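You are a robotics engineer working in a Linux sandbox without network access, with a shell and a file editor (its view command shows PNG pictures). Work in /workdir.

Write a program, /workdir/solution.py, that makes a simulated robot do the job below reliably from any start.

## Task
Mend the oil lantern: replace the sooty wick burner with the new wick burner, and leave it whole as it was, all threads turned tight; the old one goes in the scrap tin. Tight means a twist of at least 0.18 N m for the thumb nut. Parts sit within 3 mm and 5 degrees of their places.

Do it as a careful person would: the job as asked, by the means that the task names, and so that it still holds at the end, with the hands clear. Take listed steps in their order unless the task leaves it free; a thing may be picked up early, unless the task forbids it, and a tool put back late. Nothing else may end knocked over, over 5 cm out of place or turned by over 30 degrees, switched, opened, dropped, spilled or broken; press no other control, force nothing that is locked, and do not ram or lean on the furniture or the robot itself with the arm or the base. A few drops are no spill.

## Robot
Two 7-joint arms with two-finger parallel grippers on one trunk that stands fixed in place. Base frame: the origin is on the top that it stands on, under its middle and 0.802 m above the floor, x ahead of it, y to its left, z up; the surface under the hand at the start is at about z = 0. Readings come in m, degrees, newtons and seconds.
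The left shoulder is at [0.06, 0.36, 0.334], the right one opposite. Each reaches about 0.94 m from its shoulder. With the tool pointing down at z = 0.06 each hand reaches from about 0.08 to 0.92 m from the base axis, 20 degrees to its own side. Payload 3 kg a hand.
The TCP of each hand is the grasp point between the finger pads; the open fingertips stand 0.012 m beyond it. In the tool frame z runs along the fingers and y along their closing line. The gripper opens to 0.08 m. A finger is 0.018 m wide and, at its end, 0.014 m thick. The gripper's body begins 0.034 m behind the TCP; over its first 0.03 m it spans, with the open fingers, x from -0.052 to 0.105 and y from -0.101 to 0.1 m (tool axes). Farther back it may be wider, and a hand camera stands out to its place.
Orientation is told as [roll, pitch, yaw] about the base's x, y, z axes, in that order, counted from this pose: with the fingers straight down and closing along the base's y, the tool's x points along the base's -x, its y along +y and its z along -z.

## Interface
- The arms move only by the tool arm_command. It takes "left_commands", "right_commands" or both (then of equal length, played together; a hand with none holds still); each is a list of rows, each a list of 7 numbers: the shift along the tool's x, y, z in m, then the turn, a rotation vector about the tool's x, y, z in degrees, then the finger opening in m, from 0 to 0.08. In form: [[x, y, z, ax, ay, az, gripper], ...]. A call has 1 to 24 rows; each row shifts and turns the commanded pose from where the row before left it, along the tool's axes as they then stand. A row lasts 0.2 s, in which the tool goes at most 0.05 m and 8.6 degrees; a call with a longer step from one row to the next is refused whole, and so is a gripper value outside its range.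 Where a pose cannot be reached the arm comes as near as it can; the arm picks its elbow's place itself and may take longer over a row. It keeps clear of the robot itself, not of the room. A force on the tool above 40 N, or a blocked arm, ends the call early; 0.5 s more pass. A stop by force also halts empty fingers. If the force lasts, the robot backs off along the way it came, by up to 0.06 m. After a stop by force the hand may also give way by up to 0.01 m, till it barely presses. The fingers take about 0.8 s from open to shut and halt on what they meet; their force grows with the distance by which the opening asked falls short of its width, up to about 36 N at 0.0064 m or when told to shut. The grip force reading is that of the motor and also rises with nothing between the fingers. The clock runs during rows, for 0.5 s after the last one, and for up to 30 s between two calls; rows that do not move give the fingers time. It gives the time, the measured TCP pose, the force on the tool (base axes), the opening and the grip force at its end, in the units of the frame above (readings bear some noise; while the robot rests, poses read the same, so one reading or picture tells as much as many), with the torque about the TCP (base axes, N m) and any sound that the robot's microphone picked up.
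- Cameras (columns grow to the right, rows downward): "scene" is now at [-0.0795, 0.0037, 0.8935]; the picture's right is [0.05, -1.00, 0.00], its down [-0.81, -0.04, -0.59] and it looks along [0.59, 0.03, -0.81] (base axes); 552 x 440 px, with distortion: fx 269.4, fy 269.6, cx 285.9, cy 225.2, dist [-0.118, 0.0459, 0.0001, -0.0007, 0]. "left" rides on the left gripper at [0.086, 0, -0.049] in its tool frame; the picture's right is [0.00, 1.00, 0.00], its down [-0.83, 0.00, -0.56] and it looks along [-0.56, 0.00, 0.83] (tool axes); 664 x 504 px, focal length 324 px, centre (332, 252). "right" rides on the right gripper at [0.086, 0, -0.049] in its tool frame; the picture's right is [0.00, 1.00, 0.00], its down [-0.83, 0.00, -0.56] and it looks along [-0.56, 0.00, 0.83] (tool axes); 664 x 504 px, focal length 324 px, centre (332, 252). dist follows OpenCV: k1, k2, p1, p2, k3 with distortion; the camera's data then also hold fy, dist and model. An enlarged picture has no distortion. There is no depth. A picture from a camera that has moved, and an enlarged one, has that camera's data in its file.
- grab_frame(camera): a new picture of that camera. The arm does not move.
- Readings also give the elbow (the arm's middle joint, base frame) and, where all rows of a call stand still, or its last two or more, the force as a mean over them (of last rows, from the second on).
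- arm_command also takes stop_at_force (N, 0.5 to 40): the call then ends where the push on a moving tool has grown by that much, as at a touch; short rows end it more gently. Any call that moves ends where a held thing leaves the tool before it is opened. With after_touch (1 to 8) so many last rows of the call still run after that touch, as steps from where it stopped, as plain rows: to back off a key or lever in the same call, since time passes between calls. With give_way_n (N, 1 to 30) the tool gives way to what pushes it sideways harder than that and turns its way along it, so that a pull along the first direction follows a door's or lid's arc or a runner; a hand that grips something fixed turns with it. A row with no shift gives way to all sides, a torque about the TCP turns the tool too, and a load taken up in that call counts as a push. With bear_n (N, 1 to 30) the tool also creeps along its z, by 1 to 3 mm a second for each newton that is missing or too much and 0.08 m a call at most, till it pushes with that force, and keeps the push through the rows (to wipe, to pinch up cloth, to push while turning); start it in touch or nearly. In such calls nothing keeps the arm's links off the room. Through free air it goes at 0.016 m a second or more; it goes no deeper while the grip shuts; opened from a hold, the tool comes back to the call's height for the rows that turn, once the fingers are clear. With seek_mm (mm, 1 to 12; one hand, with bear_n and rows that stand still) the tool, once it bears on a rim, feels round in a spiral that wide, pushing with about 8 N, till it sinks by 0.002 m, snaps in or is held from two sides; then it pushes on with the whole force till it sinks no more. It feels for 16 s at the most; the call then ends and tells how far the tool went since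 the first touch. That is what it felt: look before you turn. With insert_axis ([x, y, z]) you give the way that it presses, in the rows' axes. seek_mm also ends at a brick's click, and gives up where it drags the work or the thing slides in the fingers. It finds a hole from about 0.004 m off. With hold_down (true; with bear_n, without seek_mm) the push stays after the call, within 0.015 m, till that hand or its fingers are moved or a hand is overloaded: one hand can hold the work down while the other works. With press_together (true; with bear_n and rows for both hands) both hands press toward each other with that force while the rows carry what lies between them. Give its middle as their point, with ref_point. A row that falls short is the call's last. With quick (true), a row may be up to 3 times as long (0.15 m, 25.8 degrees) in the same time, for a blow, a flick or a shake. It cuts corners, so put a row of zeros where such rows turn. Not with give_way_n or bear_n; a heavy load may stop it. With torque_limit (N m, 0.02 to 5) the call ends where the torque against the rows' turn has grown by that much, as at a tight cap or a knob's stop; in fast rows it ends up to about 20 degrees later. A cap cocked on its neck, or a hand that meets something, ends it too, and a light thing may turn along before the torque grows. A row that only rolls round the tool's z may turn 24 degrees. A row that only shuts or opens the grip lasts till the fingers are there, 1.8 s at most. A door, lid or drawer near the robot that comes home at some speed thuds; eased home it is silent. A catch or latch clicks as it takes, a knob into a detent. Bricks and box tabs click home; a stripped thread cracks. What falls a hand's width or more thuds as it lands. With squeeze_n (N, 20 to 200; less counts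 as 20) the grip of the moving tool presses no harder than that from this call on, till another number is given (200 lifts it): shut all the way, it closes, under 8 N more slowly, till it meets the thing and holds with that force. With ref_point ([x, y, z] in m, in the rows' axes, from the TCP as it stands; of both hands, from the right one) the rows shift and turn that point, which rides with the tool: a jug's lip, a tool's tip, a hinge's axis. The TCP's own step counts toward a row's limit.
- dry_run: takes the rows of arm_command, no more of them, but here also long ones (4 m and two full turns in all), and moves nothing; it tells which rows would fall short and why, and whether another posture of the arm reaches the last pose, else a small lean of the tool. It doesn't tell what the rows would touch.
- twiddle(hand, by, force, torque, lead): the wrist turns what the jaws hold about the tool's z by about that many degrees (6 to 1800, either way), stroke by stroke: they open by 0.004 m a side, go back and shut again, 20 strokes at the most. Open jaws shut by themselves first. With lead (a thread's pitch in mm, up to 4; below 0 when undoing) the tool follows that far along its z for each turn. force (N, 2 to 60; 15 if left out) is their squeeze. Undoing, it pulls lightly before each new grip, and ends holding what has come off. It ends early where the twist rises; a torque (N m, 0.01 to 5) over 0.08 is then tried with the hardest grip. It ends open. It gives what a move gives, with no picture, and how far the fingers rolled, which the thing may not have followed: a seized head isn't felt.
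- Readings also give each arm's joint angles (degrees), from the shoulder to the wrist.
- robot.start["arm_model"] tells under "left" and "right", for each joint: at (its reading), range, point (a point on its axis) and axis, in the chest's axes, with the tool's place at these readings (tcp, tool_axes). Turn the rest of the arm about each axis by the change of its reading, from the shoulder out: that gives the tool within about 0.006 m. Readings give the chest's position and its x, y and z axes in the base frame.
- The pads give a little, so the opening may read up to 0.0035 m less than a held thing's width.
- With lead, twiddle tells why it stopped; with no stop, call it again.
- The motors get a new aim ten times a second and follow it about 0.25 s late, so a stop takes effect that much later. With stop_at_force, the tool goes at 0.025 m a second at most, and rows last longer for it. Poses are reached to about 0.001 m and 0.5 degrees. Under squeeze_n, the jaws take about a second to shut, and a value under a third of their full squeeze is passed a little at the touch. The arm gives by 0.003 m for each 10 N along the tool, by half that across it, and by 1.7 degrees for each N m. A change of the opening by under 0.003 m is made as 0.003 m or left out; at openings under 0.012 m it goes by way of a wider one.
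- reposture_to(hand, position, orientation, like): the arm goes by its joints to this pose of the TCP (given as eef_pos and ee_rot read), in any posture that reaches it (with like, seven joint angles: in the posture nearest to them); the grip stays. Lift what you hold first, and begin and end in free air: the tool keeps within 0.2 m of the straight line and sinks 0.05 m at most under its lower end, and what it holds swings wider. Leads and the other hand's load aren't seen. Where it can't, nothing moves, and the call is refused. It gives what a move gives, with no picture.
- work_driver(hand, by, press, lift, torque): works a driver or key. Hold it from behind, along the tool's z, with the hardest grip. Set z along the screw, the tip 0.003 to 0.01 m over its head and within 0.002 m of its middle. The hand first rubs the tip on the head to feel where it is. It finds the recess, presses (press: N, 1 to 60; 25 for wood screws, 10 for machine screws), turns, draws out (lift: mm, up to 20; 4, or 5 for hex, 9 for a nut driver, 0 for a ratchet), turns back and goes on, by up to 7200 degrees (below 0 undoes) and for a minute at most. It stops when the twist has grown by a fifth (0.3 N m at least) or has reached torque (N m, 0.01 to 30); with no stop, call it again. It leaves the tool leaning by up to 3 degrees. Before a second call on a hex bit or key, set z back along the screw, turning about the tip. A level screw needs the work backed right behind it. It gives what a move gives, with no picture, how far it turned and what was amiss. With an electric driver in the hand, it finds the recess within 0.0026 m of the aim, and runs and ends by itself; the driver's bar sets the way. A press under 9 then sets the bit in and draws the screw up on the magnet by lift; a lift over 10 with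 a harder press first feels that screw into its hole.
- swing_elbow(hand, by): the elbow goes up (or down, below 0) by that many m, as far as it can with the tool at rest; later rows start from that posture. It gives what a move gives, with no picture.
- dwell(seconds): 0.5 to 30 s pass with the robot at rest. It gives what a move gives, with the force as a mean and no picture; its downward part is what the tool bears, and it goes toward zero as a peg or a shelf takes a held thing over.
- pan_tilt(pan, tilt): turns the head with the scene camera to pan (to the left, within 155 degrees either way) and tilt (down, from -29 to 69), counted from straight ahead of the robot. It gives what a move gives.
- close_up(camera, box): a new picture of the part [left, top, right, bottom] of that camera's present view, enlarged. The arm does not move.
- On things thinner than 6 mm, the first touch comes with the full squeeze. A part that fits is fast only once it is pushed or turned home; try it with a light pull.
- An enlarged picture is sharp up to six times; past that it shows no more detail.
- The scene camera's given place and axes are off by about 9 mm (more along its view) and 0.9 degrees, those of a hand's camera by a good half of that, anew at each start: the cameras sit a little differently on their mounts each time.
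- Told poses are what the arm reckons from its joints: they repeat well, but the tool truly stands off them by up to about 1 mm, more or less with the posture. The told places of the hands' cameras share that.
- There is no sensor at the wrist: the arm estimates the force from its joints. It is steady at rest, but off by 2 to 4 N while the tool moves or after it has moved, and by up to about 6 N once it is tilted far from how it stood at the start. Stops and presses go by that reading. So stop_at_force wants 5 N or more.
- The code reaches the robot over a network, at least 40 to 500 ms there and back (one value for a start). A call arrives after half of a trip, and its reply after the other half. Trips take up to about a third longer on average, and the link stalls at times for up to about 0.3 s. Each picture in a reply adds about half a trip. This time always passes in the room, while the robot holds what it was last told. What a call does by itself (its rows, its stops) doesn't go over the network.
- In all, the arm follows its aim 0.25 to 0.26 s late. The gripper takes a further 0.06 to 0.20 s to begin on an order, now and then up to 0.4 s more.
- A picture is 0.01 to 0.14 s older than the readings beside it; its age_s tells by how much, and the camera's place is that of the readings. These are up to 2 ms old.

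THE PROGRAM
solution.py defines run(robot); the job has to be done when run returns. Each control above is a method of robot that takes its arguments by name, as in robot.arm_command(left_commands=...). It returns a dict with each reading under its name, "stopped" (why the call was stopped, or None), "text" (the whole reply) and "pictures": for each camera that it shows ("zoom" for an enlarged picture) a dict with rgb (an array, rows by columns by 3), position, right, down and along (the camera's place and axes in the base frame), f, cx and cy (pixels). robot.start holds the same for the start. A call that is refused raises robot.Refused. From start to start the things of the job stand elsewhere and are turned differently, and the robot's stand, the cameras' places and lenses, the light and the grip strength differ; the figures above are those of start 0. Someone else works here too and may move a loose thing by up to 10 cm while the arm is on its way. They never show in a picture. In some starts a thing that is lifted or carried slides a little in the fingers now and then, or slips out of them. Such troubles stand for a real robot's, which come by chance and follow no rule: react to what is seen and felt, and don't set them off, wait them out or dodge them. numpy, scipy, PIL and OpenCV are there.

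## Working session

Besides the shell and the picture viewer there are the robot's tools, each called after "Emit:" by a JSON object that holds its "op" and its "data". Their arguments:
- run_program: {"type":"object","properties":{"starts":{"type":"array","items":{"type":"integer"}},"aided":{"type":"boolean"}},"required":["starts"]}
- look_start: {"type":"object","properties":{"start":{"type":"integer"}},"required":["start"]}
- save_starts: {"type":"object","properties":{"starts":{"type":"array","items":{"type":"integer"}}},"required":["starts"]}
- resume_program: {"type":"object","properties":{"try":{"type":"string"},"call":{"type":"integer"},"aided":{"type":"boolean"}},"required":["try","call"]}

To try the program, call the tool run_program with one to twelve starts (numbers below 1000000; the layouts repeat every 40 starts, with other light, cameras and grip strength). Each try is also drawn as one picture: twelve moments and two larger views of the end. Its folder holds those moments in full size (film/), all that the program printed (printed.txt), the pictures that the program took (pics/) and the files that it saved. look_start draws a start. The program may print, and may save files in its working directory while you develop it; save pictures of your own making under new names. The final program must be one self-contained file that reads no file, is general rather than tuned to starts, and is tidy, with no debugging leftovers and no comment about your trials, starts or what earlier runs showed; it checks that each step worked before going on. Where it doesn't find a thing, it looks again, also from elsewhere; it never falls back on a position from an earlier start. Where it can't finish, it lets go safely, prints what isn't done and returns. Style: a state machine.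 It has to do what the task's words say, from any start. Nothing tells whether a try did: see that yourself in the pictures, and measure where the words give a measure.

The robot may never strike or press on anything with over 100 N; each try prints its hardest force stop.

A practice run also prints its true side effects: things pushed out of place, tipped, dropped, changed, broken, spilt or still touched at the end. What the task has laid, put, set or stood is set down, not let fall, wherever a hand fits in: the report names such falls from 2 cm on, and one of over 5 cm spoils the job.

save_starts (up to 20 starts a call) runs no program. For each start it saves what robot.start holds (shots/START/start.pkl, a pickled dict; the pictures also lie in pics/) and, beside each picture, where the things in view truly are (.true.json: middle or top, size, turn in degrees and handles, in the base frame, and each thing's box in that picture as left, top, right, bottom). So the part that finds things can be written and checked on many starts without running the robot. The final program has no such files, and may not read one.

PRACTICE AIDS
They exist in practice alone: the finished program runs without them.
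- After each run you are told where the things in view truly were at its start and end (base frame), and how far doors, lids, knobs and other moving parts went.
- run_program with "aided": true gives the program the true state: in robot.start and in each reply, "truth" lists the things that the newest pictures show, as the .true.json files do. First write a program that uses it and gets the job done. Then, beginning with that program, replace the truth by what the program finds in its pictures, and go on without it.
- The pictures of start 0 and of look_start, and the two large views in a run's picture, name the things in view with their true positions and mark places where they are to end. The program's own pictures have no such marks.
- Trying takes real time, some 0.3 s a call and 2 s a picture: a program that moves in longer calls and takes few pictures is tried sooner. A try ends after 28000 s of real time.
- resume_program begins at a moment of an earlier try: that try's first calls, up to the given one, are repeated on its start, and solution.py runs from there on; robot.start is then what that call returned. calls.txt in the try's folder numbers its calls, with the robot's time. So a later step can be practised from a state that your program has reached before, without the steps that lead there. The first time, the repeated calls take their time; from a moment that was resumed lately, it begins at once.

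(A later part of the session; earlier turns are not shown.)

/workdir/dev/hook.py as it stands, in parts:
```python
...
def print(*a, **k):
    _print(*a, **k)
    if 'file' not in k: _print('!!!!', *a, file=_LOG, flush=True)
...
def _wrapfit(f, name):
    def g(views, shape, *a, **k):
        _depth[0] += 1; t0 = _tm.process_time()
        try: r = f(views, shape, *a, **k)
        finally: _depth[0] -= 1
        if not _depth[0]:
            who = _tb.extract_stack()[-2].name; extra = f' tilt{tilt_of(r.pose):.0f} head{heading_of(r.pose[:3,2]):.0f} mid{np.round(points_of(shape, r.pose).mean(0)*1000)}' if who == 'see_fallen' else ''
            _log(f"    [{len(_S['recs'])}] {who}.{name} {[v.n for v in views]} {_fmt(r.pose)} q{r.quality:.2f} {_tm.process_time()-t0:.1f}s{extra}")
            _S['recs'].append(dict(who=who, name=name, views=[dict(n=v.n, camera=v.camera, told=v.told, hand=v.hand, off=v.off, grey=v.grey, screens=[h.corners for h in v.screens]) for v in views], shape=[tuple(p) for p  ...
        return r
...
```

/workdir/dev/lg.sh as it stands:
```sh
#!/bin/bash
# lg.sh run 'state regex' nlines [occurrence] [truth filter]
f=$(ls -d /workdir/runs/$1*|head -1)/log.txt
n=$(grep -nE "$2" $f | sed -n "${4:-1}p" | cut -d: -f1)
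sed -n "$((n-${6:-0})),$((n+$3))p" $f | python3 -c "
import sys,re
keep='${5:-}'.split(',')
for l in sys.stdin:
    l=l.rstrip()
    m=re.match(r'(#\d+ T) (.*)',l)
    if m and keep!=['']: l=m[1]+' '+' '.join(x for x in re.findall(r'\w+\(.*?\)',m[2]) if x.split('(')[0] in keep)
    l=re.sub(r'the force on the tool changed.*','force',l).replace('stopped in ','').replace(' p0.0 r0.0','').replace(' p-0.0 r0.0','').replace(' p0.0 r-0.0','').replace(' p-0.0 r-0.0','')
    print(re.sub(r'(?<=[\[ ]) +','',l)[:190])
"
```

Emit:
{"op": "run_program", "data": {"starts": [19,21,25,26,27,28,29,30], "aided": true}}

```text
start 19: the program crashed; ended at 2539 s after 1060 calls; force stops 0; side effects: none; picture: runs/032_start19/film.png
truly, at the start (base frame, m): lantern base middle [0.686, -0.18, 0.088], turned 127.0 degrees; new wick burner middle [0.51, -0.067, 0.033], turned 135.0 degrees; glass chimney middle [0.686, -0.18, 0.1], turned 127.0 degrees; lantern hood middle [0.686, -0.18, 0.17], turned 127.0 degrees; thumb nut middle [0.718, -0.221, 0.163], turned 127.0 degrees; thumb nut middle [0.655, -0.138, 0.163], turned 127.0 degrees; sooty wick burner middle [0.686, -0.18, 0.073], turned 127.0 degrees; scrap tin top [0.594, 0.191, 0.014], turned 91.0 degrees; scrap tin middle [0.594, 0.191, 0.025], turned 91.0 degrees; grey work board middle [0.584, -0.139, 0.01], turned 91.0 degrees; lantern leaflet middle [0.25, -0.131, 0.133], turned 97.0 degrees
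truly, at the end (base frame, m): lantern base middle [0.683, -0.258, 0.088], turned 139.0 degrees; new wick burner middle [0.683, -0.258, 0.073], turned 91.0 degrees; glass chimney middle [0.683, -0.258, 0.1], turned 138.0 degrees; lantern hood middle [0.683, -0.256, 0.17], turned 139.0 degrees; thumb nut middle [0.722, -0.292, 0.163], turned 41.0 degrees; thumb nut middle [0.644, -0.223, 0.163], turned -179.0 degrees; sooty wick burner middle [0.596, 0.193, 0.037], turned 145.0 degrees; scrap tin top [0.594, 0.191, 0.014], turned 91.0 degrees; lantern leaflet middle [0.25, -0.131, 0.133], turned 97.0 degrees
PARK: the second thumb nut slipped out of the fingers
RETRIEVE: the second thumb nut slipped out of the fingers
FIT: the hood slipped out of the fingers
PICK_UP: the hood slipped out of the fingers
PICK_UP: the first thumb nut has been moved
TIGHTEN: the lantern is not where it was
FIT: the second thumb nut slipped out of the fingers
INSPECT: the first thumb nut does not sit in its place
The lantern is mended.
Traceback (most recent call last):
  File "solution.py", line 1472, in run
    finally: _pk.dump(_S['recs'], open('recs.pkl', 'wb')); _pk.dump(_SNAPS, open('snaps.pkl', 'wb'))
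             ~~~~~~~~^^^^^^^^^^^^^^^^^^^^^^^^^^^^^^^^^^^^
AttributeError: Can't get local object 'Job.see_fallen.<locals>.<lambda>'

start 21: the program crashed; ended at 906 s after 397 calls; force stops 0; side effects: none; picture: runs/032_start21/film.png
truly, at the start (base frame, m): lantern base middle [0.571, -0.088, 0.088], turned 63.0 degrees; new wick burner middle [0.555, -0.344, 0.033], turned 34.0 degrees; glass chimney middle [0.571, -0.088, 0.1], turned 63.0 degrees; lantern hood middle [0.571, -0.088, 0.17], turned 63.0 degrees; thumb nut middle [0.548, -0.135, 0.163], turned 63.0 degrees; thumb nut middle [0.594, -0.042, 0.163], turned 63.0 degrees; sooty wick burner middle [0.571, -0.088, 0.073], turned 63.0 degrees; scrap tin top [0.599, 0.182, 0.014], turned 91.0 degrees; grey work board middle [0.588, -0.148, 0.01], turned 91.0 degrees; scrap tin middle [0.599, 0.182, 0.025], turned 91.0 degrees
truly, at the end (base frame, m): lantern base middle [0.569, -0.087, 0.088], turned 62.0 degrees; new wick burner middle [0.713, -0.176, 0.026], turned 103.0 degrees; glass chimney middle [0.703, -0.227, 0.06], turned 46.0 degrees; lantern hood middle [0.606, -0.468, 0.029], turned 79.0 degrees; thumb nut middle [0.494, -0.269, 0.018], turned -113.0 degrees; thumb nut middle [0.49, 0.091, 0.018], turned -80.0 degrees; sooty wick burner middle [0.6, 0.183, 0.037], turned 36.0 degrees; scrap tin top [0.599, 0.182, 0.014], turned 91.0 degrees
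SCRAP: the hand was stopped on its way
FIT: the new burner slipped out of the fingers
RETRIEVE: there is no room to take the new burner
RETRIEVE: there is no room to take the new burner
RETRIEVE: there is no room to take the new burner
RETRIEVE: there is no room to take the new burner
RETRIEVE: there is no room to take the new burner
RETRIEVE: there is no room to take the new burner
RETRIEVE: there is no room to take the new burner
RETRIEVE: there is no room to take the new burner
RETRIEVE: there is no room to take the new burner
RETRIEVE: there is no room to take the new burner
Not done: fit the new burner.
Not done: fit the chimney.
Not done: fit the hood.
Not done: fit the first thumb nut.
Not done: fit the second thumb nut.
Traceback (most recent call last):
  File "solution.py", line 1472, in run
    finally: _pk.dump(_S['recs'], open('recs.pkl', 'wb')); _pk.dump(_SNAPS, open('snaps.pkl', 'wb'))
             ~~~~~~~~^^^^^^^^^^^^^^^^^^^^^^^^^^^^^^^^^^^^
AttributeError: Can't get local object 'Job.see_fallen.<locals>.<lambda>'

start 25: the program crashed; ended at 835 s after 374 calls; force stops 0; side effects: none; picture: runs/032_start25/film.png
truly, at the start (base frame, m): lantern base middle [0.73, -0.161, 0.088], turned 61.0 degrees; new wick burner middle [0.606, -0.161, 0.033], turned 168.0 degrees; glass chimney middle [0.73, -0.161, 0.1], turned 61.0 degrees; lantern hood middle [0.73, -0.161, 0.17], turned 61.0 degrees; thumb nut middle [0.705, -0.207, 0.163], turned 61.0 degrees; thumb nut middle [0.755, -0.116, 0.163], turned 61.0 degrees; sooty wick burner middle [0.73, -0.161, 0.073], turned 61.0 degrees; scrap tin top [0.642, 0.228, 0.014], turned 90.0 degrees; lantern leaflet middle [0.314, -0.171, 0.133], turned 86.0 degrees; grey work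 board middle [0.628, -0.102, 0.01], turned 90.0 degrees; scrap tin middle [0.642, 0.228, 0.025], turned 90.0 degrees
truly, at the end (base frame, m): lantern base middle [0.729, -0.154, 0.088], turned 67.0 degrees; new wick burner middle [0.606, -0.16, 0.033], turned 168.0 degrees; glass chimney middle [0.623, 0.008, 0.06], turned 68.0 degrees; lantern hood middle [0.705, -0.353, 0.036], turned 91.0 degrees; thumb nut middle [0.565, -0.452, 0.018], turned -178.0 degrees; thumb nut middle [0.586, -0.283, 0.018], turned -129.0 degrees; sooty wick burner middle [0.543, -0.212, 0.033], turned 62.0 degrees; scrap tin top [0.642, 0.228, 0.014], turned 90.0 degrees; lantern leaflet middle [0.314, -0.171, 0.133], turned 86.0 degrees
PARK: the first thumb nut slipped out of the fingers
SCRAP: the hand was stopped on its way
SCRAP: the hand was stopped on its way
SCRAP: the hand was stopped on its way
SCRAP: the hand was stopped on its way
SCRAP: the hand was stopped on its way
SCRAP: the hand was stopped on its way
SCRAP: the hand was stopped on its way
SCRAP: the hand was stopped on its way
SCRAP: the hand was stopped on its way
SCRAP: the hand was stopped on its way
Not done: scrap the sooty burner.
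Not done: fit the new burner.
Not done: fit the chimney.
Not done: fit the hood.
Not done: fit the first thumb nut.
Not done: fit the second thumb nut.
Traceback (most recent call last):
  File "solution.py", line 1472, in run
    finally: _pk.dump(_S['recs'], open('recs.pkl', 'wb')); _pk.dump(_SNAPS, open('snaps.pkl', 'wb'))
             ~~~~~~~~^^^^^^^^^^^^^^^^^^^^^^^^^^^^^^^^^^^^
AttributeError: Can't get local object 'Job.see_fallen.<locals>.<lambda>'

start 26: the program crashed; ended at 1272 s after 486 calls; force stops 0; side effects: none; picture: runs/032_start26/film.png
truly, at the start (base frame, m): lantern base middle [0.505, -0.155, 0.088], turned 34.0 degrees; new wick burner middle [0.718, -0.321, 0.033], turned -168.0 degrees; glass chimney middle [0.505, -0.155, 0.1], turned 34.0 degrees; lantern hood middle [0.505, -0.155, 0.17], turned 34.0 degrees; thumb nut middle [0.462, -0.184, 0.163], turned 34.0 degrees; thumb nut middle [0.548, -0.126, 0.163], turned 34.0 degrees; sooty wick burner middle [0.505, -0.155, 0.073], turned 34.0 degrees; scrap tin top [0.596, 0.171, 0.014], turned 91.0 degrees; scrap tin middle [0.596, 0.171, 0.025], turned 91.0 degrees; grey work board middle [0.584, -0.16, 0.01], turned 91.0 degrees; lantern leaflet middle [0.263, -0.202, 0.133], turned 84.0 degrees
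truly, at the end (base frame, m): lantern base middle [0.503, -0.153, 0.088], turned 33.0 degrees; new wick burner middle [0.539, -0.301, 0.026], turned -119.0 degrees; glass chimney middle [0.552, -0.34, 0.06], turned 37.0 degrees; lantern hood middle [0.631, -0.488, 0.029], turned -103.0 degrees; thumb nut middle [0.497, 0.038, 0.018], turned 99.0 degrees; thumb nut middle [0.68, -0.229, 0.018], turned 48.0 degrees; sooty wick burner middle [0.597, 0.185, 0.029], turned 103.0 degrees; scrap tin top [0.596, 0.171, 0.014], turned 91.0 degrees; lantern leaflet middle [0.263, -0.202, 0.133], turned 84.0 degrees
PARK: the hood slipped out of the fingers
RETRIEVE: the hood slipped out of the fingers
SCRAP: the sooty burner slipped out of the fingers
RETRIEVE: there is no room to take the sooty burner
RETRIEVE: there is no room to take the sooty burner
RETRIEVE: there is no room to take the sooty burner
RETRIEVE: there is no room to take the sooty burner
RETRIEVE: there is no room to take the sooty burner
RETRIEVE: there is no room to take the sooty burner
FIT: the new burner slipped out of the fingers
RETRIEVE: there is no room to take the new burner
RETRIEVE: there is no room to take the new burner
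RETRIEVE: there is no room to take the new burner
RETRIEVE: there is no room to take the new burner
RETRIEVE: there is no room to take the new burner
RETRIEVE: there is no room to take the new burner
RETRIEVE: there is no room to take the new burner
RETRIEVE: there is no room to take the new burner
RETRIEVE: there is no room to take the new burner
RETRIEVE: there is no room to take the new burner
Not done: fit the new burner.
Not done: fit the chimney.
Not done: fit the hood.
Not done: fit the first thumb nut.
Not done: fit the second thumb nut.
Traceback (most recent call last):
  File "solution.py", line 1472, in run
    finally: _pk.dump(_S['recs'], open('recs.pkl', 'wb')); _pk.dump(_SNAPS, open('snaps.pkl', 'wb'))
             ~~~~~~~~^^^^^^^^^^^^^^^^^^^^^^^^^^^^^^^^^^^^
AttributeError: Can't get local object 'Job.see_fallen.<locals>.<lambda>'

start 27: the program crashed; ended at 2483 s after 1060 calls; force stops 13, the hardest at 64 N; side effects: none; picture: runs/032_start27/film.png
truly, at the start (base frame, m): lantern base middle [0.537, -0.085, 0.088], turned 50.0 degrees; new wick burner middle [0.642, -0.42, 0.033], turned 125.0 degrees; glass chimney middle [0.537, -0.085, 0.1], turned 50.0 degrees; lantern hood middle [0.537, -0.085, 0.17], turned 50.0 degrees; thumb nut middle [0.504, -0.125, 0.163], turned 50.0 degrees; thumb nut middle [0.57, -0.045, 0.163], turned 50.0 degrees; sooty wick burner middle [0.537, -0.085, 0.073], turned 50.0 degrees; scrap tin top [0.593, 0.168, 0.014], turned 90.0 degrees; scrap tin middle [0.593, 0.168, 0.025], turned 90.0 degrees; lantern leaflet middle [0.27, -0.117, 0.133], turned 90.0 degrees; grey work board middle [0.581, -0.162, 0.01], turned 90.0 degrees
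truly, at the end (base frame, m): lantern base middle [0.736, -0.406, 0.088], turned -174.0 degrees; new wick burner middle [0.736, -0.406, 0.073], turned -51.0 degrees; glass chimney middle [0.737, -0.406, 0.1], turned -176.0 degrees; lantern hood middle [0.737, -0.407, 0.17], turned -174.0 degrees; thumb nut middle [0.788, -0.401, 0.163], turned 67.0 degrees; thumb nut middle [0.685, 0.048, 0.018], turned -122.0 degrees; sooty wick burner middle [0.595, 0.168, 0.037], turned -12.0 degrees; scrap tin top [0.593, 0.168, 0.014], turned 90.0 degrees; lantern leaflet middle [0.27, -0.117, 0.133], turned 90.0 degrees
PARK: the first thumb nut slipped out of the fingers
PARK: the hand was stopped on its way
SCRAP: the sooty burner slipped out of the fingers
PICK_UP: the new burner does not stand where it should
FIT: the first thumb nut does not go into its place
FIT: the first thumb nut does not go into its place
FIT: the first thumb nut does not go into its place
TIGHTEN: the lantern is not where it was
SCREW_DOWN: cannot make out the first thumb nut on its seat
RETRIEVE: the hand was stopped on its way
STAND_UP: the hand was stopped on its way
STAND_UP: the hand was stopped on its way
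STAND_UP: the hand was stopped on its way
STAND_UP: the hand was stopped on its way
STAND_UP: the hand was stopped on its way
STAND_UP: the hand was stopped on its way
STAND_UP: the hand was stopped on its way
STAND_UP: the hand was stopped on its way
STAND_UP: the first thumb nut slipped out of the fingers
RETRIEVE: the hand was stopped on its way
RETRIEVE: the hand was stopped on its way
RETRIEVE: the hand was stopped on its way
HUNT: cannot find the first thumb nut
HUNT: cannot find the first thumb nut
HUNT: the hand was stopped on its way
HUNT: cannot find the first thumb nut
HUNT: the hand was stopped on its way
Not done: fit the first thumb nut.
Not done: fit the second thumb nut.
Traceback (most recent call last):
  File "solution.py", line 1472, in run
    finally: _pk.dump(_S['recs'], open('recs.pkl', 'wb')); _pk.dump(_SNAPS, open('snaps.pkl', 'wb'))
             ~~~~~~~~^^^^^^^^^^^^^^^^^^^^^^^^^^^^^^^^^^^^
AttributeError: Can't get local object 'Job.see_fallen.<locals>.<lambda>'

start 28: the program crashed; ended at 1637 s after 813 calls; force stops 0; side effects: none; picture: runs/032_start28/film.png
truly, at the start (base frame, m): lantern base middle [0.58, -0.097, 0.088], turned 144.0 degrees; new wick burner middle [0.693, -0.448, 0.033], turned -143.0 degrees; glass chimney middle [0.58, -0.097, 0.1], turned 144.0 degrees; lantern hood middle [0.58, -0.097, 0.17], turned 144.0 degrees; thumb nut middle [0.623, -0.128, 0.163], turned 144.0 degrees; thumb nut middle [0.538, -0.067, 0.163], turned 144.0 degrees; sooty wick burner middle [0.58, -0.097, 0.073], turned 144.0 degrees; scrap tin top [0.605, 0.16, 0.014], turned 90.0 degrees; scrap tin middle [0.605, 0.16, 0.025], turned 90.0 degrees; grey work board middle [0.59, -0.17, 0.01], turned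 90.0 degrees
truly, at the end (base frame, m): lantern base middle [0.58, -0.097, 0.088], turned 146.0 degrees; new wick burner middle [0.58, -0.097, 0.073], turned -84.0 degrees; glass chimney middle [0.58, -0.096, 0.1], turned 147.0 degrees; lantern hood middle [0.58, -0.096, 0.17], turned 147.0 degrees; thumb nut middle [0.623, -0.126, 0.163], turned -119.0 degrees; thumb nut middle [0.537, -0.068, 0.163], turned -6.0 degrees; sooty wick burner middle [0.605, 0.161, 0.037], turned 138.0 degrees; scrap tin top [0.605, 0.16, 0.014], turned 90.0 degrees; lantern leaflet middle [0.26, -0.136, 0.133], turned 91.0 degrees
PARK: the first thumb nut slipped out of the fingers
PARK: the second thumb nut slipped out of the fingers
FIT: the first thumb nut slipped out of the fingers
FIT: the second thumb nut slipped out of the fingers
The lantern is mended.
Traceback (most recent call last):
  File "solution.py", line 1472, in run
    finally: _pk.dump(_S['recs'], open('recs.pkl', 'wb')); _pk.dump(_SNAPS, open('snaps.pkl', 'wb'))
             ~~~~~~~~^^^^^^^^^^^^^^^^^^^^^^^^^^^^^^^^^^^^
AttributeError: Can't get local object 'Job.see_fallen.<locals>.<lambda>'

start 29: the program crashed; ended at 1756 s after 896 calls; force stops 0; side effects: none; picture: runs/032_start29/film.png
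truly, at the start (base frame, m): lantern base middle [0.645, -0.071, 0.088], turned 135.0 degrees; new wick burner middle [0.659, -0.303, 0.033], turned -180.0 degrees; glass chimney middle [0.645, -0.071, 0.1], turned 135.0 degrees; lantern hood middle [0.645, -0.071, 0.17], turned 135.0 degrees; thumb nut middle [0.682, -0.108, 0.163], turned 135.0 degrees; thumb nut middle [0.609, -0.034, 0.163], turned 135.0 degrees; sooty wick burner middle [0.645, -0.071, 0.073], turned 135.0 degrees; scrap tin top [0.652, 0.182, 0.014], turned 90.0 degrees; scrap tin middle [0.652, 0.182, 0.025], turned 90.0 degrees; lantern leaflet middle [0.29, -0.107, 0.133], turned 98.0 degrees; grey work board middle [0.639, -0.148, 0.01], turned 90.0 degrees
truly, at the end (base frame, m): lantern base middle [0.638, -0.073, 0.088], turned 140.0 degrees; new wick burner middle [0.637, -0.072, 0.073], turned -80.0 degrees; glass chimney middle [0.637, -0.072, 0.1], turned 141.0 degrees; lantern hood middle [0.638, -0.073, 0.17], turned 140.0 degrees; thumb nut middle [0.677, -0.106, 0.163], turned -158.0 degrees; thumb nut middle [0.598, -0.039, 0.163], turned 176.0 degrees; sooty wick burner middle [0.655, 0.193, 0.029], turned -89.0 degrees; scrap tin top [0.652, 0.182, 0.014], turned 90.0 degrees; lantern leaflet middle [0.29, -0.107, 0.133], turned 98.0 degrees
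PARK: the second thumb nut slipped out of the fingers
PARK: the hood slipped out of the fingers
SCRAP: the sooty burner slipped out of the fingers
RETRIEVE: the fingers did not close on the sooty burner
SCRAP: the sooty burner slipped out of the fingers
PICK_UP: the new burner does not stand where it should
The lantern is mended.
Traceback (most recent call last):
  File "solution.py", line 1472, in run
    finally: _pk.dump(_S['recs'], open('recs.pkl', 'wb')); _pk.dump(_SNAPS, open('snaps.pkl', 'wb'))
             ~~~~~~~~^^^^^^^^^^^^^^^^^^^^^^^^^^^^^^^^^^^^
AttributeError: Can't get local object 'Job.see_fallen.<locals>.<lambda>'

start 30: the program crashed; ended at 1072 s after 458 calls; force stops 0; side effects: none; picture: runs/032_start30/film.png
truly, at the start (base frame, m): lantern base middle [0.7, -0.098, 0.088], turned 54.0 degrees; new wick burner middle [0.713, -0.38, 0.033], turned 47.0 degrees; glass chimney middle [0.7, -0.098, 0.1], turned 54.0 degrees; lantern hood middle [0.7, -0.098, 0.17], turned 54.0 degrees; thumb nut middle [0.669, -0.139, 0.163], turned 54.0 degrees; thumb nut middle [0.73, -0.056, 0.163], turned 54.0 degrees; sooty wick burner middle [0.7, -0.098, 0.073], turned 54.0 degrees; scrap tin top [0.654, 0.221, 0.014], turned 90.0 degrees; scrap tin middle [0.654, 0.221, 0.025], turned 90.0 degrees; lantern leaflet middle [0.286, -0.091, 0.133], turned 97.0 degrees
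truly, at the end (base frame, m): lantern base middle [0.698, -0.095, 0.088], turned 55.0 degrees; new wick burner middle [0.713, -0.379, 0.033], turned 47.0 degrees; glass chimney middle [0.544, -0.311, 0.06], turned 40.0 degrees; lantern hood middle [0.67, -0.247, 0.029], turned 41.0 degrees; thumb nut middle [0.763, -0.281, 0.018], turned 62.0 degrees; thumb nut middle [0.558, -0.45, 0.018], turned -100.0 degrees; sooty wick burner middle [0.545, 0.029, 0.033], turned 135.0 degrees; scrap tin top [0.654, 0.221, 0.014], turned 90.0 degrees; lantern leaflet middle [0.286, -0.091, 0.133], turned 97.0 degrees
PARK: the second thumb nut slipped out of the fingers
PARK: the hood slipped out of the fingers
RETRIEVE: the hand was stopped on its way
PARK: the hand was stopped on its way
SCRAP: the hand was stopped on its way
SCRAP: the hand was stopped on its way
SCRAP: the hand was stopped on its way
SCRAP: the hand was stopped on its way
SCRAP: the hand was stopped on its way
SCRAP: the hand was stopped on its way
SCRAP: the hand was stopped on its way
SCRAP: the hand was stopped on its way
SCRAP: the hand was stopped on its way
SCRAP: the hand was stopped on its way
Not done: scrap the sooty burner.
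Not done: fit the new burner.
Not done: fit the chimney.
Not done: fit the hood.
Not done: fit the first thumb nut.
Not done: fit the second thumb nut.
WITHDRAW: the hand was stopped on its way
Traceback (most recent call last):
  File "solution.py", line 1472, in run
    finally: _pk.dump(_S['recs'], open('recs.pkl', 'wb')); _pk.dump(_SNAPS, open('snaps.pkl', 'wb'))
             ~~~~~~~~^^^^^^^^^^^^^^^^^^^^^^^^^^^^^^^^^^^^
AttributeError: Can't get local object 'Job.see_fallen.<locals>.<lambda>'
```

```bash
cd /workdir; sed -i "s/args=a, kw=k, pose/args=a, kw={x: y for x, y in k.items() if x != 'credible'}, pose/" dev/hook.py; dev/lg.sh 032_start25 '!!!! SCRAP' 14 1 old 12 | cut -c1-170; echo; dev/lg.sh 032_start21 '!!!! SCRAP' 1 1 old 7 | cut -c1-170;  echo; dev/lg.sh 032_start30 '!!!! PARK: the hand' 1 1 hd 7 | cut -c1-170; dev/lg.sh 032_start27 '!!!! PARK: the hand' 1 1 hd 7 | cut -c1-170
```

```text
#292 653s r 17r (729.0,-154.1,73.5) y31.9 e[-0.4 0.2 -0.2] [-0.3 0.1 -0.1] F[-0.6 0.9 0.1] Tz-0.04 w47.7/48 stop8
#293 654s r 2r (728.8,-154.0,73.4) y31.7 p0.1 r-0.1 e[-0.2 0.1 0. ] [-0.1 0. -0. ] F[-0.6 0.5 0.3] Tz-0.04 w30.9/0 sque200
#294 657s r 11r (728.8,-154.0,93.4) y31.7 p0.1 r-0.1 e[0.3 -0.5 -0.3] [-0.1 0. -0. ] F[0. -0.3 -1.6] Tz-0.15 w30.9/0 stop12
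#295 662s r 17r (728.9,-154.3,214.4) y31.7 p0.1 r-0.1 e[-0. -0.2 0.4] [-0.1 0. -0. ] F[-0.9 1.7 -1.3] Tz-0.13 w30.9/0
== SCRAP sooty burner t=662 call 295
#296 665s r 23r (599.8,188.7,214.4) y45.5 p-2.4 r0.0 e[61.1 -162.9 1.4] [-6.5 1.2 0.2] F[-2.5 -1.3 0.1] Tz0.03 w30.9/0
#297 666s r 13r (599.7,188.7,214.4) y45.5 p-2.4 r-0.0 e[61.3 -163.1 1.5] [-6.5 1.2 0.2] F[-2.3 -1.4 0.4] Tz0.03 w30.9/0
#298 667s r 13r (599.7,188.8,214.4) y45.5 p-2.4 r-0.0 e[61.4 -162.2 1. ] [-6.5 1.2 0.2] F[-1.9 -1.7 0.5] Tz0.07 w30.9/0
#299 668s r 13r (599.8,188.8,214.4) y45.5 p-2.4 r-0.0 e[61.3 -162.2 1. ] [-6.5 1.2 0.2] F[-1.9 -1.5 0.6] Tz0.06 w30.9/0
#300 669s r 13r (599.8,188.8,214.4) y45.5 p-2.4 r-0.0 e[61.3 -162.3 0.9] [-7. 0.8 -0.1] F[-1.4 -1.4 0.3] Tz0.02 w30.9/0
#301 673s r 14r (695.1,-64.0,215.0) y35.1 p-0.8 r-0.1 e[-0.6 0.5 -0.4] [0. -0. 0.1] F[-1.8 1.1 -3. ] Tz-0.03 w30.9/0
#302 676s r 14r (728.9,-154.4,214.6) y31.6 p0.1 r-0.1 e[0.1 0.5 -0.7] [0.3 0. 0.3] F[-0.8 1.3 -1.1] Tz-0.09 w30.9/0
!!!! SCRAP: the hand was stopped on its way
== NEXT_TASK sooty burner t=676 call 302
== SCRAP sooty burner t=676 call 302
#303 680s r 23r (599.8,188.7,214.4) y45.5 p-2.4 r-0.0 e[62.5 -165. 0. ] [-6.9 1.1 0.1] F[0.1 -0.1 -2. ] Tz0.04 w30.9/0
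#304 681s r 13r (599.7,188.7,214.4) y45.5 p-2.4 r-0.0 e[62.4 -164.2 -0.4] [-6.9 1.1 0.1] F[0.3 -0.4 -2.1] Tz0.06 w30.9/0
#305 682s r 13r (599.7,188.7,214.4) y45.5 p-2.4 r-0.0 e[62.5 -164.3 -0.3] [-6.9 1.1 0.1] F[0.5 -0.5 -2.2] Tz0.06 w30.9/0
#306 683s r 13r (599.7,188.7,214.4) y45.5 p-2.4 r-0.0 e[62.5 -163. 0.5] [-6.8 1.1 0.1] F[0.3 -0.4 -2.5] Tz0.03 w30.9/0
#307 684s r 13r (599.7,188.8,214.4) y45.5 p-2.4 r0.0 e[59.2 -160.5 -0.4] [-6.9 0.7 0.5] F[0.7 -0.6 -2.1] Tz0.08 w30.9/0
#308 688s r 14r (694.0,-62.8,214.0) y35.2 p-0.8 r0.4 e[0.4 0.5 0.5] [0.3 -0.1 -0.5] F[1. 0.6 -1.3] Tz0.03 w30.9/0
#309 691s r 14r (729.0,-153.9,213.9) y31.9 p0.1 r0.2 e[-1.1 0.2 0.5] [-0.3 -0. 0.1] F[-1.1 0.8 -0.5] Tz0.04 w30.9/0
!!!! SCRAP: the hand was stopped on its way
== NEXT_TASK sooty burner t=691 call 309
== SCRAP sooty burner t=691 call 309
#310 695s r 23r (599.7,188.7,214.4) y45.5 p-2.4 r-0.0 e[62. -163.9 -0.7] [-6.5 0.9 0. ] F[-1. -0.3 -1.7] Tz-0.03 w30.9/0
#311 696s r 13r (599.8,188.7,214.5) y45.5 p-2.4 r-0.0 e[61.4 -162.9 0. ] [-6.5 0.9 0. ] F[-0.6 0. -2.2] Tz-0.08 w30.9/0

#274 531s r 8r (564.0,-8.0,214.5) y33.3 p0.1 r-0.1 e[-0.6 0.4 -0.1] [0.1 -0.1 0.3] F[-0.1 -0.7 -1.3] Tz-0.09 w31.1/0
#275 534s r 11r (564.0,-8.0,234.4) y33.3 p51.0 r0.0 e[-0.3 -0.3 -0.4] [0.2 -2.2 0.2] F[2.2 -0.5 -2.4] Tz-0.33 w31.1/0
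#276 535s r 2r (564.0,-8.0,234.4) y33.3 p51.0 r0.0 e[-1.1 -1.3 -0.4] [-0.2 -1.8 -0.4] F[3. 0. -2.3] Tz-0.36 w31.1/0
#277 536s r 2r (564.0,-8.0,234.4) y33.3 p51.0 r-0.0 e[-1.4 -1.6 -0.4] [0.1 -1.7 0.1] F[3. -0.3 -2.1] Tz-0.4 w31.1/0
#278 537s r 2r (564.0,-7.9,234.5) y33.3 p51.0 r-0.0 e[-2.9 -2.6 -1.6] [0.2 -1.4 0.1] F[2.3 0.7 -1.4] Tz-0.24 w31.1/0
#279 538s r 2r (564.0,-8.0,234.4) y33.3 p51.0 r0.0 e[-2.4 -2.4 -0.7] [0.2 -1.4 0.1] F[2.2 1. -1.3] Tz-0.22 w31.1/0
#280 541s r 11r (563.7,-7.8,214.5) y33.3 p0.0 r0.1 e[-0.3 -0.5 0.5] [-0.3 -0.1 0. ] F[-1.3 -0.1 0.5] Tz0.05 w31.1/0
!!!! SCRAP: the hand was stopped on its way
== NEXT_TASK sooty burner t=541 call 280

== PARK chimney t=872 call 361
#362 875s r 14r (594.1,68.8,281.6) y38.8 p0.0 r0.1 e[13.4 -21.9 -0.8] [-2.6 0.1 -0.1] F[1. 1.4 -1.3] Tz-0.02 w55.2/0
#363 876s r 6r (594.1,68.9,281.6) y38.8 p-0.0 r0.1 e[13.2 -20.5 -0.3] [-2.6 0.1 -0.2] F[1.2 0.8 -1.6] Tz-0.05 w55.2/0
#364 877s r 6r (594.1,68.9,281.6) y38.8 p-0.0 r0.1 e[12.3 -18.5 -0.1] [-2.6 -0.3 0.2] F[0.6 2.3 -1.6] Tz-0.15 w55.2/0
#365 878s r 6r (594.2,68.9,281.6) y38.8 p0.0 r0.1 e[12.1 -18.4 0.7] [-2.6 -0.3 0.2] F[0.5 2.4 -2.2] Tz-0.16 w55.2/0
#366 879s r 6r (594.1,68.9,281.6) y38.8 p0.0 r0.1 e[12.2 -18.4 0.7] [-2.6 -0.3 0.2] F[0.5 2.4 -2.1] Tz-0.15 w55.2/0
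#367 884s r 22r (697.4,-94.7,281.7) y20.4 p0.0 r0.1 e[0.1 0.4 0.7] [0.5 -0. 0. ] F[-0.1 3.1 -1.4] Tz-0.06 w55.2/0
!!!! PARK: the hand was stopped on its way
== NEXT_TASK chimney t=884 call 367
#293 651s r 7r (613.9,-6.6,232.1) y32.7 p-0.1 r0.1 e[-0.5 -0.4 -0.2] [-0.1 0.1 -0.3] F[0.4 0. -0.4] Tz-0.06 w24.7/0
#294 653s r 10r (613.9,-6.7,252.0) y32.7 p44.8 r-0.0 e[-1.7 -0.6 -4.7] [0.1 -8.5 0.1] F[0.2 0.3 0.8] Tz0.07 w24.7/0
#295 655s r 6r (613.8,-6.6,252.1) y32.7 p44.8 r0.0 e[-6.5 -3.4 -4.7] [0.1 -7.1 -0. ] F[-0.6 -0.2 1.1] Tz-0.08 w24.7/0
#296 656s r 5r (613.9,-6.6,252.1) y32.7 p44.8 r0.0 e[-7.6 -4.8 -4.7] [0.1 -6.8 -0. ] F[0. 0.1 1.3] Tz-0.11 w24.7/0
#297 658s r 5r (613.9,-6.6,252.1) y32.7 p44.8 r0.0 e[-9. -5.6 -4.3] [0.1 -6.1 -0. ] F[-0.5 0.1 0.7] Tz-0.05 w24.7/0
#298 659s r 5r (613.9,-6.7,252.0) y32.7 p44.8 r0.0 e[-10.3 -5.8 -4.8] [0.1 -5.6 -0. ] F[-1. -0.6 1.9] Tz-0.16 w24.7/0
#299 661s r 10r (613.6,-6.8,232.0) y32.6 p-0.0 r-0.1 e[0.4 -0.3 0.7] [-0.2 0. -0.2] F[2.2 -0.1 -0.6] Tz-0.04 w24.7/0
!!!! PARK: the hand was stopped on its way
== NEXT_TASK second thumb nut t=661 call 299
```

```bash
cd /workdir; dev/lg.sh 032_start19 '!!!! TIGHTEN' 12 1 L,n 14 | cut -c1-170; echo; dev/lg.sh 032_start19 '!!!! INSPECT' 14 1 L,n 9 | cut -c1-170
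```

```text
#666 1589s r 3r (726.4,-217.0,169.9) y-32.7 e[0.7 -0.2 1.9] [0.3 -0.1 -0.2] F[-2. -0.5 4.9] Tz0.66 w23.8/0
#667 T L(691,-179,10 y132) n(726,-217,155 y41) n(475,48,10 y28)
 [149] see_lantern.fit [667] (691.2,-177.7,10.0) y131.7 q0.79 0.1s
#668 1591s r 3r (726.4,-217.0,169.9) y-42.7 e[0.7 -0.6 1.9] [0.8 -0.2 -0.1] F[0.3 -0.5 4.4] Tz0.79 w23.8/0
#669 T L(691,-179,10 y132) n(726,-217,155 y34) n(475,48,10 y28)
 [150] see_lantern.fit [669] (691.4,-177.8,10.0) y131.4 q0.79 0.1s
#670 1593s r 3r (726.4,-217.0,169.9) y-52.7 e[0.5 -0.7 1.7] [0.3 -0.3 0. ] F[-0.5 -0.5 3.3] Tz0.62 w24.5/0
#671 T L(691,-179,10 y132) n(726,-217,155 y33) n(475,48,10 y28)
 [151] see_lantern.fit [671] (691.4,-177.9,10.0) y131.5 q0.80 0.1s
#672 1595s r 2r (726.4,-217.0,169.9) y-52.7 e[0.2 -0.5 -0.3] [0.2 -0.3 0. ] F[0.4 -0.8 0.3] Tz0.36 w35.6/36
#673 1598s r 13r (726.4,-217.0,169.9) y175.9 p-0.1 r0.0 e[0.4 -1.3 0.4] [0.4 -0. 0.2] F[1.6 -3.5 1.7] Tz0.16 w36.0/36
#674 T L(680,-259,10 y-137) n(718,-224,155 y125) n(475,48,10 y28)
 [152] see_lantern.fit [674] (690.9,-178.1,10.0) y131.8 q0.03 0.1s
 [153] see_lantern.locate [674] (683.5,-184.6,10.0) y132.3 q0.36 0.6s
!!!! TIGHTEN: the lantern is not where it was
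== NEXT_TASK first thumb nut t=1598 call 674
== FIND_LANTERN first thumb nut t=1598 call 674
#675 1602s r 6r (726.8,-218.3,227.2) y176.3 p-0.1 r0.2 e[-0.4 0.9 -0.2] [-0.4 -0. -0.1] F[0.7 -1.3 -1.4] Tz0.02 w35.6/36
#676 1606s r 16r (598.3,-183.9,323.5) y88.0 p-0.0 r0.1 e[-0.5 0.9 -1. ] [-0.3 -0.3 -0.4] F[3.1 -0.3 -1.4] Tz0.25 w35.6/36
#677 1610s r 16r (470.0,-150.0,420.0) y0.0 e[-0.2 1.4 -0.2] [-0. -0. 0.1] F[2.7 -0.4 -0.9] Tz0.19 w35.6/36
#678 T L(680,-259,10 y-137) n(718,-223,155 y126) n(475,48,10 y28)
#679 1613s r 9r (470.0,-330.0,420.0) y0.0 e[-0.7 -0.1 0.4] [0.1 -0.1 0.1] F[1. 0.7 0.4] Tz0.29 w35.6/36
#680 T L(680,-259,10 y-137) n(718,-223,155 y126) n(475,48,10 y28)
#681 1617s r 14r (470.0,30.0,420.0) y0.0 e[1. 0.4 -0.8] [-0.1 -0. -0.2] F[-0.2 -0.3 0.3] Tz0.16 w35.6/36
#682 T L(680,-259,10 y-137) n(718,-223,155 y126) n(475,48,10 y28)
 [154] find_lantern.search [678, 680, 682] (680.4,-256.9,10.0) y223.0 q0.82 17.3s
== NEXT_TASK first thumb nut t=1617 call 682

#1014 T L(682,-258,10 y144) n(724,-289,155 y46) n(640,-228,155 y-174)
 [230] find_lantern.search [1010, 1012, 1014] (683.6,-255.9,10.0) y144.4 q0.74 25.4s
== NEXT_TASK t=2405 call 1014
== INSPECT t=2405 call 1014
#1015 2435s r 15r (648.7,-304.7,227.2) y54.4 e[0.2 0.1 -0.1] [0.3 0.3 0. ] F[1.4 0.3 0.4] Tz0.32 w51.8/52
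#1016 T L(682,-258,10 y144) n(724,-289,155 y46) n(640,-228,155 y-174)
 [231] see_lantern.fit [1016] (683.5,-256.2,10.0) y144.2 q0.61 0.1s
 [232] see_seated.fit [1016] (682.8,-255.7,151.5) y144.2 q0.75 0.0s
 [233] see_seated.fit [1016] (728.6,-285.6,151.8) y144.2 q0.59 0.0s
!!!! INSPECT: the first thumb nut does not sit in its place
== NEXT_TASK first thumb nut t=2435 call 1016
#1017 2437s r 2r (648.9,-304.6,227.1) y54.7 p0.3 r0.0 e[-0.1 0.2 0. ] [0. 0. 0.] F[1.3 0.2 0.5] Tz0.32 w36.0/36
== SCREW_DOWN first thumb nut t=2437 call 1017
#1018 2440s r 11r (725.7,-286.6,227.2) y9.2 e[0.2 0.2 0.2] [-0. -0.1 -0.1] F[1.4 -0.2 -0.5] Tz0.16 w36.0/36
#1019 T L(682,-258,10 y144) n(724,-289,155 y46) n(640,-228,155 y-174)
 [234] see_lantern.fit [1019] (683.1,-257.2,10.0) y144.7 q0.69 0.1s
#1020 T L(682,-258,10 y144) n(724,-289,155 y46) n(640,-228,155 y-174)
 [235] see_lantern.fit [1020] (683.2,-257.1,10.0) y144.8 q0.69 0.1s
 [236] see_seated.fit [1020] (724.6,-288.1,156.0) y144.8 q0.84 0.0s
#1021 2445s r 15r (724.6,-288.1,173.0) y9.8 e[0. 0.2 0.1] [-0.2 -0.1 0.2] F[1.1 0. 0.1] Tz0.35 w36.0/36 stop8
#1022 T L(682,-258,10 y144) n(724,-289,155 y46) n(640,-228,155 y-174)
 [237] see_lantern.fit [1022] (683.0,-257.4,10.0) y143.6 q0.75 0.1s
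 [238] see_seated.fit [1022] (725.2,-288.2,155.7) y143.6 q0.79 0.0s
#1023 2447s r 2r (725.2,-288.2,172.7) y8.6 e[0.3 0.1 -0.5] [-0. -0.1 0.2] F[1.8 0.2 -0.2] Tz0.31 w36.0/36
```

```bash
cd /workdir; head -4 runs/032_start25/log.txt | cut -c1-200; python3 dev/rc.py 032_start25 | head -12; cat > solution.py <<'E'
import numpy as np
def run(robot):
    def show(t,r): print(t,r['right_eef_pos'],r['right_ee_rot'],r['right_joint angles'],r['right_elbow'],r['left_eef_pos'],r['left_elbow'],r['time_s'])
    show('start',robot.start); print(robot.start['text'][-400:])
    print(robot.dry_run(right_commands=[[0.0,0.15,0,0,0,0,0.0]])['text'])
    for i in range(2):
        r=robot.swing_elbow(hand='right',by=0.3); show('swing',r); print([l for l in r['text'].split('\n') if not l.startswith(('left','right','chest','head'))])
    print(robot.dry_run(right_commands=[[0.0,0.15,0,0,0,0,0.0]])['text'])
E
```

```text
== SURVEY first thumb nut t=0 call 0
#1 4s l 14r (420.0,470.0,420.0) y0.0 p0.0 r0.0 e[-0.4  0.1 -0. ] [0. 0. 0.] F[-0.5 -0.9 -0.6] Tz0.07 w80.1/80  
plan {2: (0.478387539627105, True, np.float64(52.80081116569222)), 10: (0.32183578702876775, False, np.float64(41.75457750740675)), 5: (0.6420127816726827, True, np.float64(54.20142883362796))}
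#2 6s r 8r (470.0,-330.0,420.0) y0.0 p0.0 r0.0 e[ 0.2 -0.5 -0.2] [0. 0. 0.] F[ 1.1  0.1 -1.5] Tz0.04 w80.1/80  
--- 032_start25
   #129 PARK   heard: thud
PARK: the first thumb nut slipped out of the fingers #130 at [650, -212, 233]
    [48] q0.90 8.2s tilt2 head-168 mid[ 650. -212. 18.] T n(650,-212,10 y-69) n(754,-117,155 y59)
   RETRIEVE@137
   STAND_UP@144
    [49] q0.77 5.7s tilt3 head2 mid[ 565. -452. 18.] T n(565,-452,10 y-178) n(754,-117,155 y59)
SCRAP: the hand was stopped on its way #302 at [729, -154, 214]
SCRAP: the hand was stopped on its way #309 at [728, -154, 214]
SCRAP: the hand was stopped on its way #316 at [727, -154, 215]
SCRAP: the hand was stopped on its way #323 at [726, -154, 215]
SCRAP: the hand was stopped on its way #330 at [726, -153, 215]
```

Emit:
{"op": "resume_program", "data": {"try": "032_start25", "call": 300}}

```text
start 25: the program ran to its end; ended at 672 s after 4 calls; force stops 0; side effects: lantern worn is still touched; picture: runs/033_start25/film.png
truly, at the start (base frame, m): lantern base middle [0.73, -0.161, 0.088], turned 61.0 degrees; new wick burner middle [0.606, -0.161, 0.033], turned 168.0 degrees; glass chimney middle [0.73, -0.161, 0.1], turned 61.0 degrees; lantern hood middle [0.73, -0.161, 0.17], turned 61.0 degrees; thumb nut middle [0.705, -0.207, 0.163], turned 61.0 degrees; thumb nut middle [0.755, -0.116, 0.163], turned 61.0 degrees; sooty wick burner middle [0.73, -0.161, 0.073], turned 61.0 degrees; scrap tin top [0.642, 0.228, 0.014], turned 90.0 degrees; lantern leaflet middle [0.314, -0.171, 0.133], turned 86.0 degrees; grey work board middle [0.628, -0.102, 0.01], turned 90.0 degrees; scrap tin middle [0.642, 0.228, 0.025], turned 90.0 degrees
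truly, at the end (base frame, m): lantern base middle [0.729, -0.154, 0.088], turned 67.0 degrees; new wick burner middle [0.606, -0.16, 0.033], turned 168.0 degrees; glass chimney middle [0.623, 0.008, 0.06], turned 68.0 degrees; lantern hood middle [0.705, -0.353, 0.036], turned 91.0 degrees; thumb nut middle [0.565, -0.452, 0.018], turned -178.0 degrees; thumb nut middle [0.586, -0.283, 0.018], turned -129.0 degrees; sooty wick burner middle [0.661, 0.027, 0.215], turned 74.0 degrees; scrap tin top [0.642, 0.228, 0.014], turned 90.0 degrees; grey work board middle [0.628, -0.102, 0.01], turned 90.0 degrees; scrap tin middle [0.642, 0.228, 0.025], turned 90.0 degrees; lantern leaflet middle [0.314, -0.171, 0.133], turned 86.0 degrees
start [0.6612, 0.0264, 0.2154] [-0.1, -1.6, 38.5] [163.7, -77.0, -92.2, 80.9, -77.7, 88.5, 25.9] [0.379, -0.3679, 0.4019] [0.4198, 0.4698, 0.4199] [-0.057, 0.4061, 0.636] 669.2
7, 88.5, 25.9]
right_elbow: [0.379, -0.3679, 0.4019]
right hand out of reach, approached as far as the arm can: row 1 (row 1: joint 1 at its end (1 is at the shoulder); short by 0.005 m and 0.0 degrees)
right joints allow a turn about the tool's z of: [90.0, -230.0]
chest position: [0.0002, -0.0001, 0.3341]
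chest axes: [[1.0, 0.0, 0.0], [0.0, 1.0, 0.0], [0.0, 0.0, 1.0]]
head pan, tilt: [0.4, 46.5]
right hand would fall short: row 1 (row 1: joint 1 at its end (1 is at the shoulder); short by 0.141 m and 0.0 degrees; another posture of the arm reaches the last pose)
swing [0.6611, 0.0265, 0.2154] [-0.1, -1.6, 38.5] [163.7, -77.0, -92.2, 80.9, -77.7, 88.5, 25.9] [0.3791, -0.3671, 0.4019] [0.4198, 0.4697, 0.4199] [-0.057, 0.4061, 0.636] 670.7
['time_s: 670.7']
swing [0.6611, 0.0265, 0.2154] [-0.1, -1.6, 38.5] [163.7, -77.0, -92.2, 80.9, -77.7, 88.5, 25.9] [0.3791, -0.3671, 0.4019] [0.4198, 0.4697, 0.4199] [-0.057, 0.4061, 0.636] 671.8
['time_s: 671.8']
right hand would fall short: row 1 (row 1: joint 1 at its end (1 is at the shoulder); short by 0.141 m and 0.0 degrees; another posture of the arm reaches the last pose)
```

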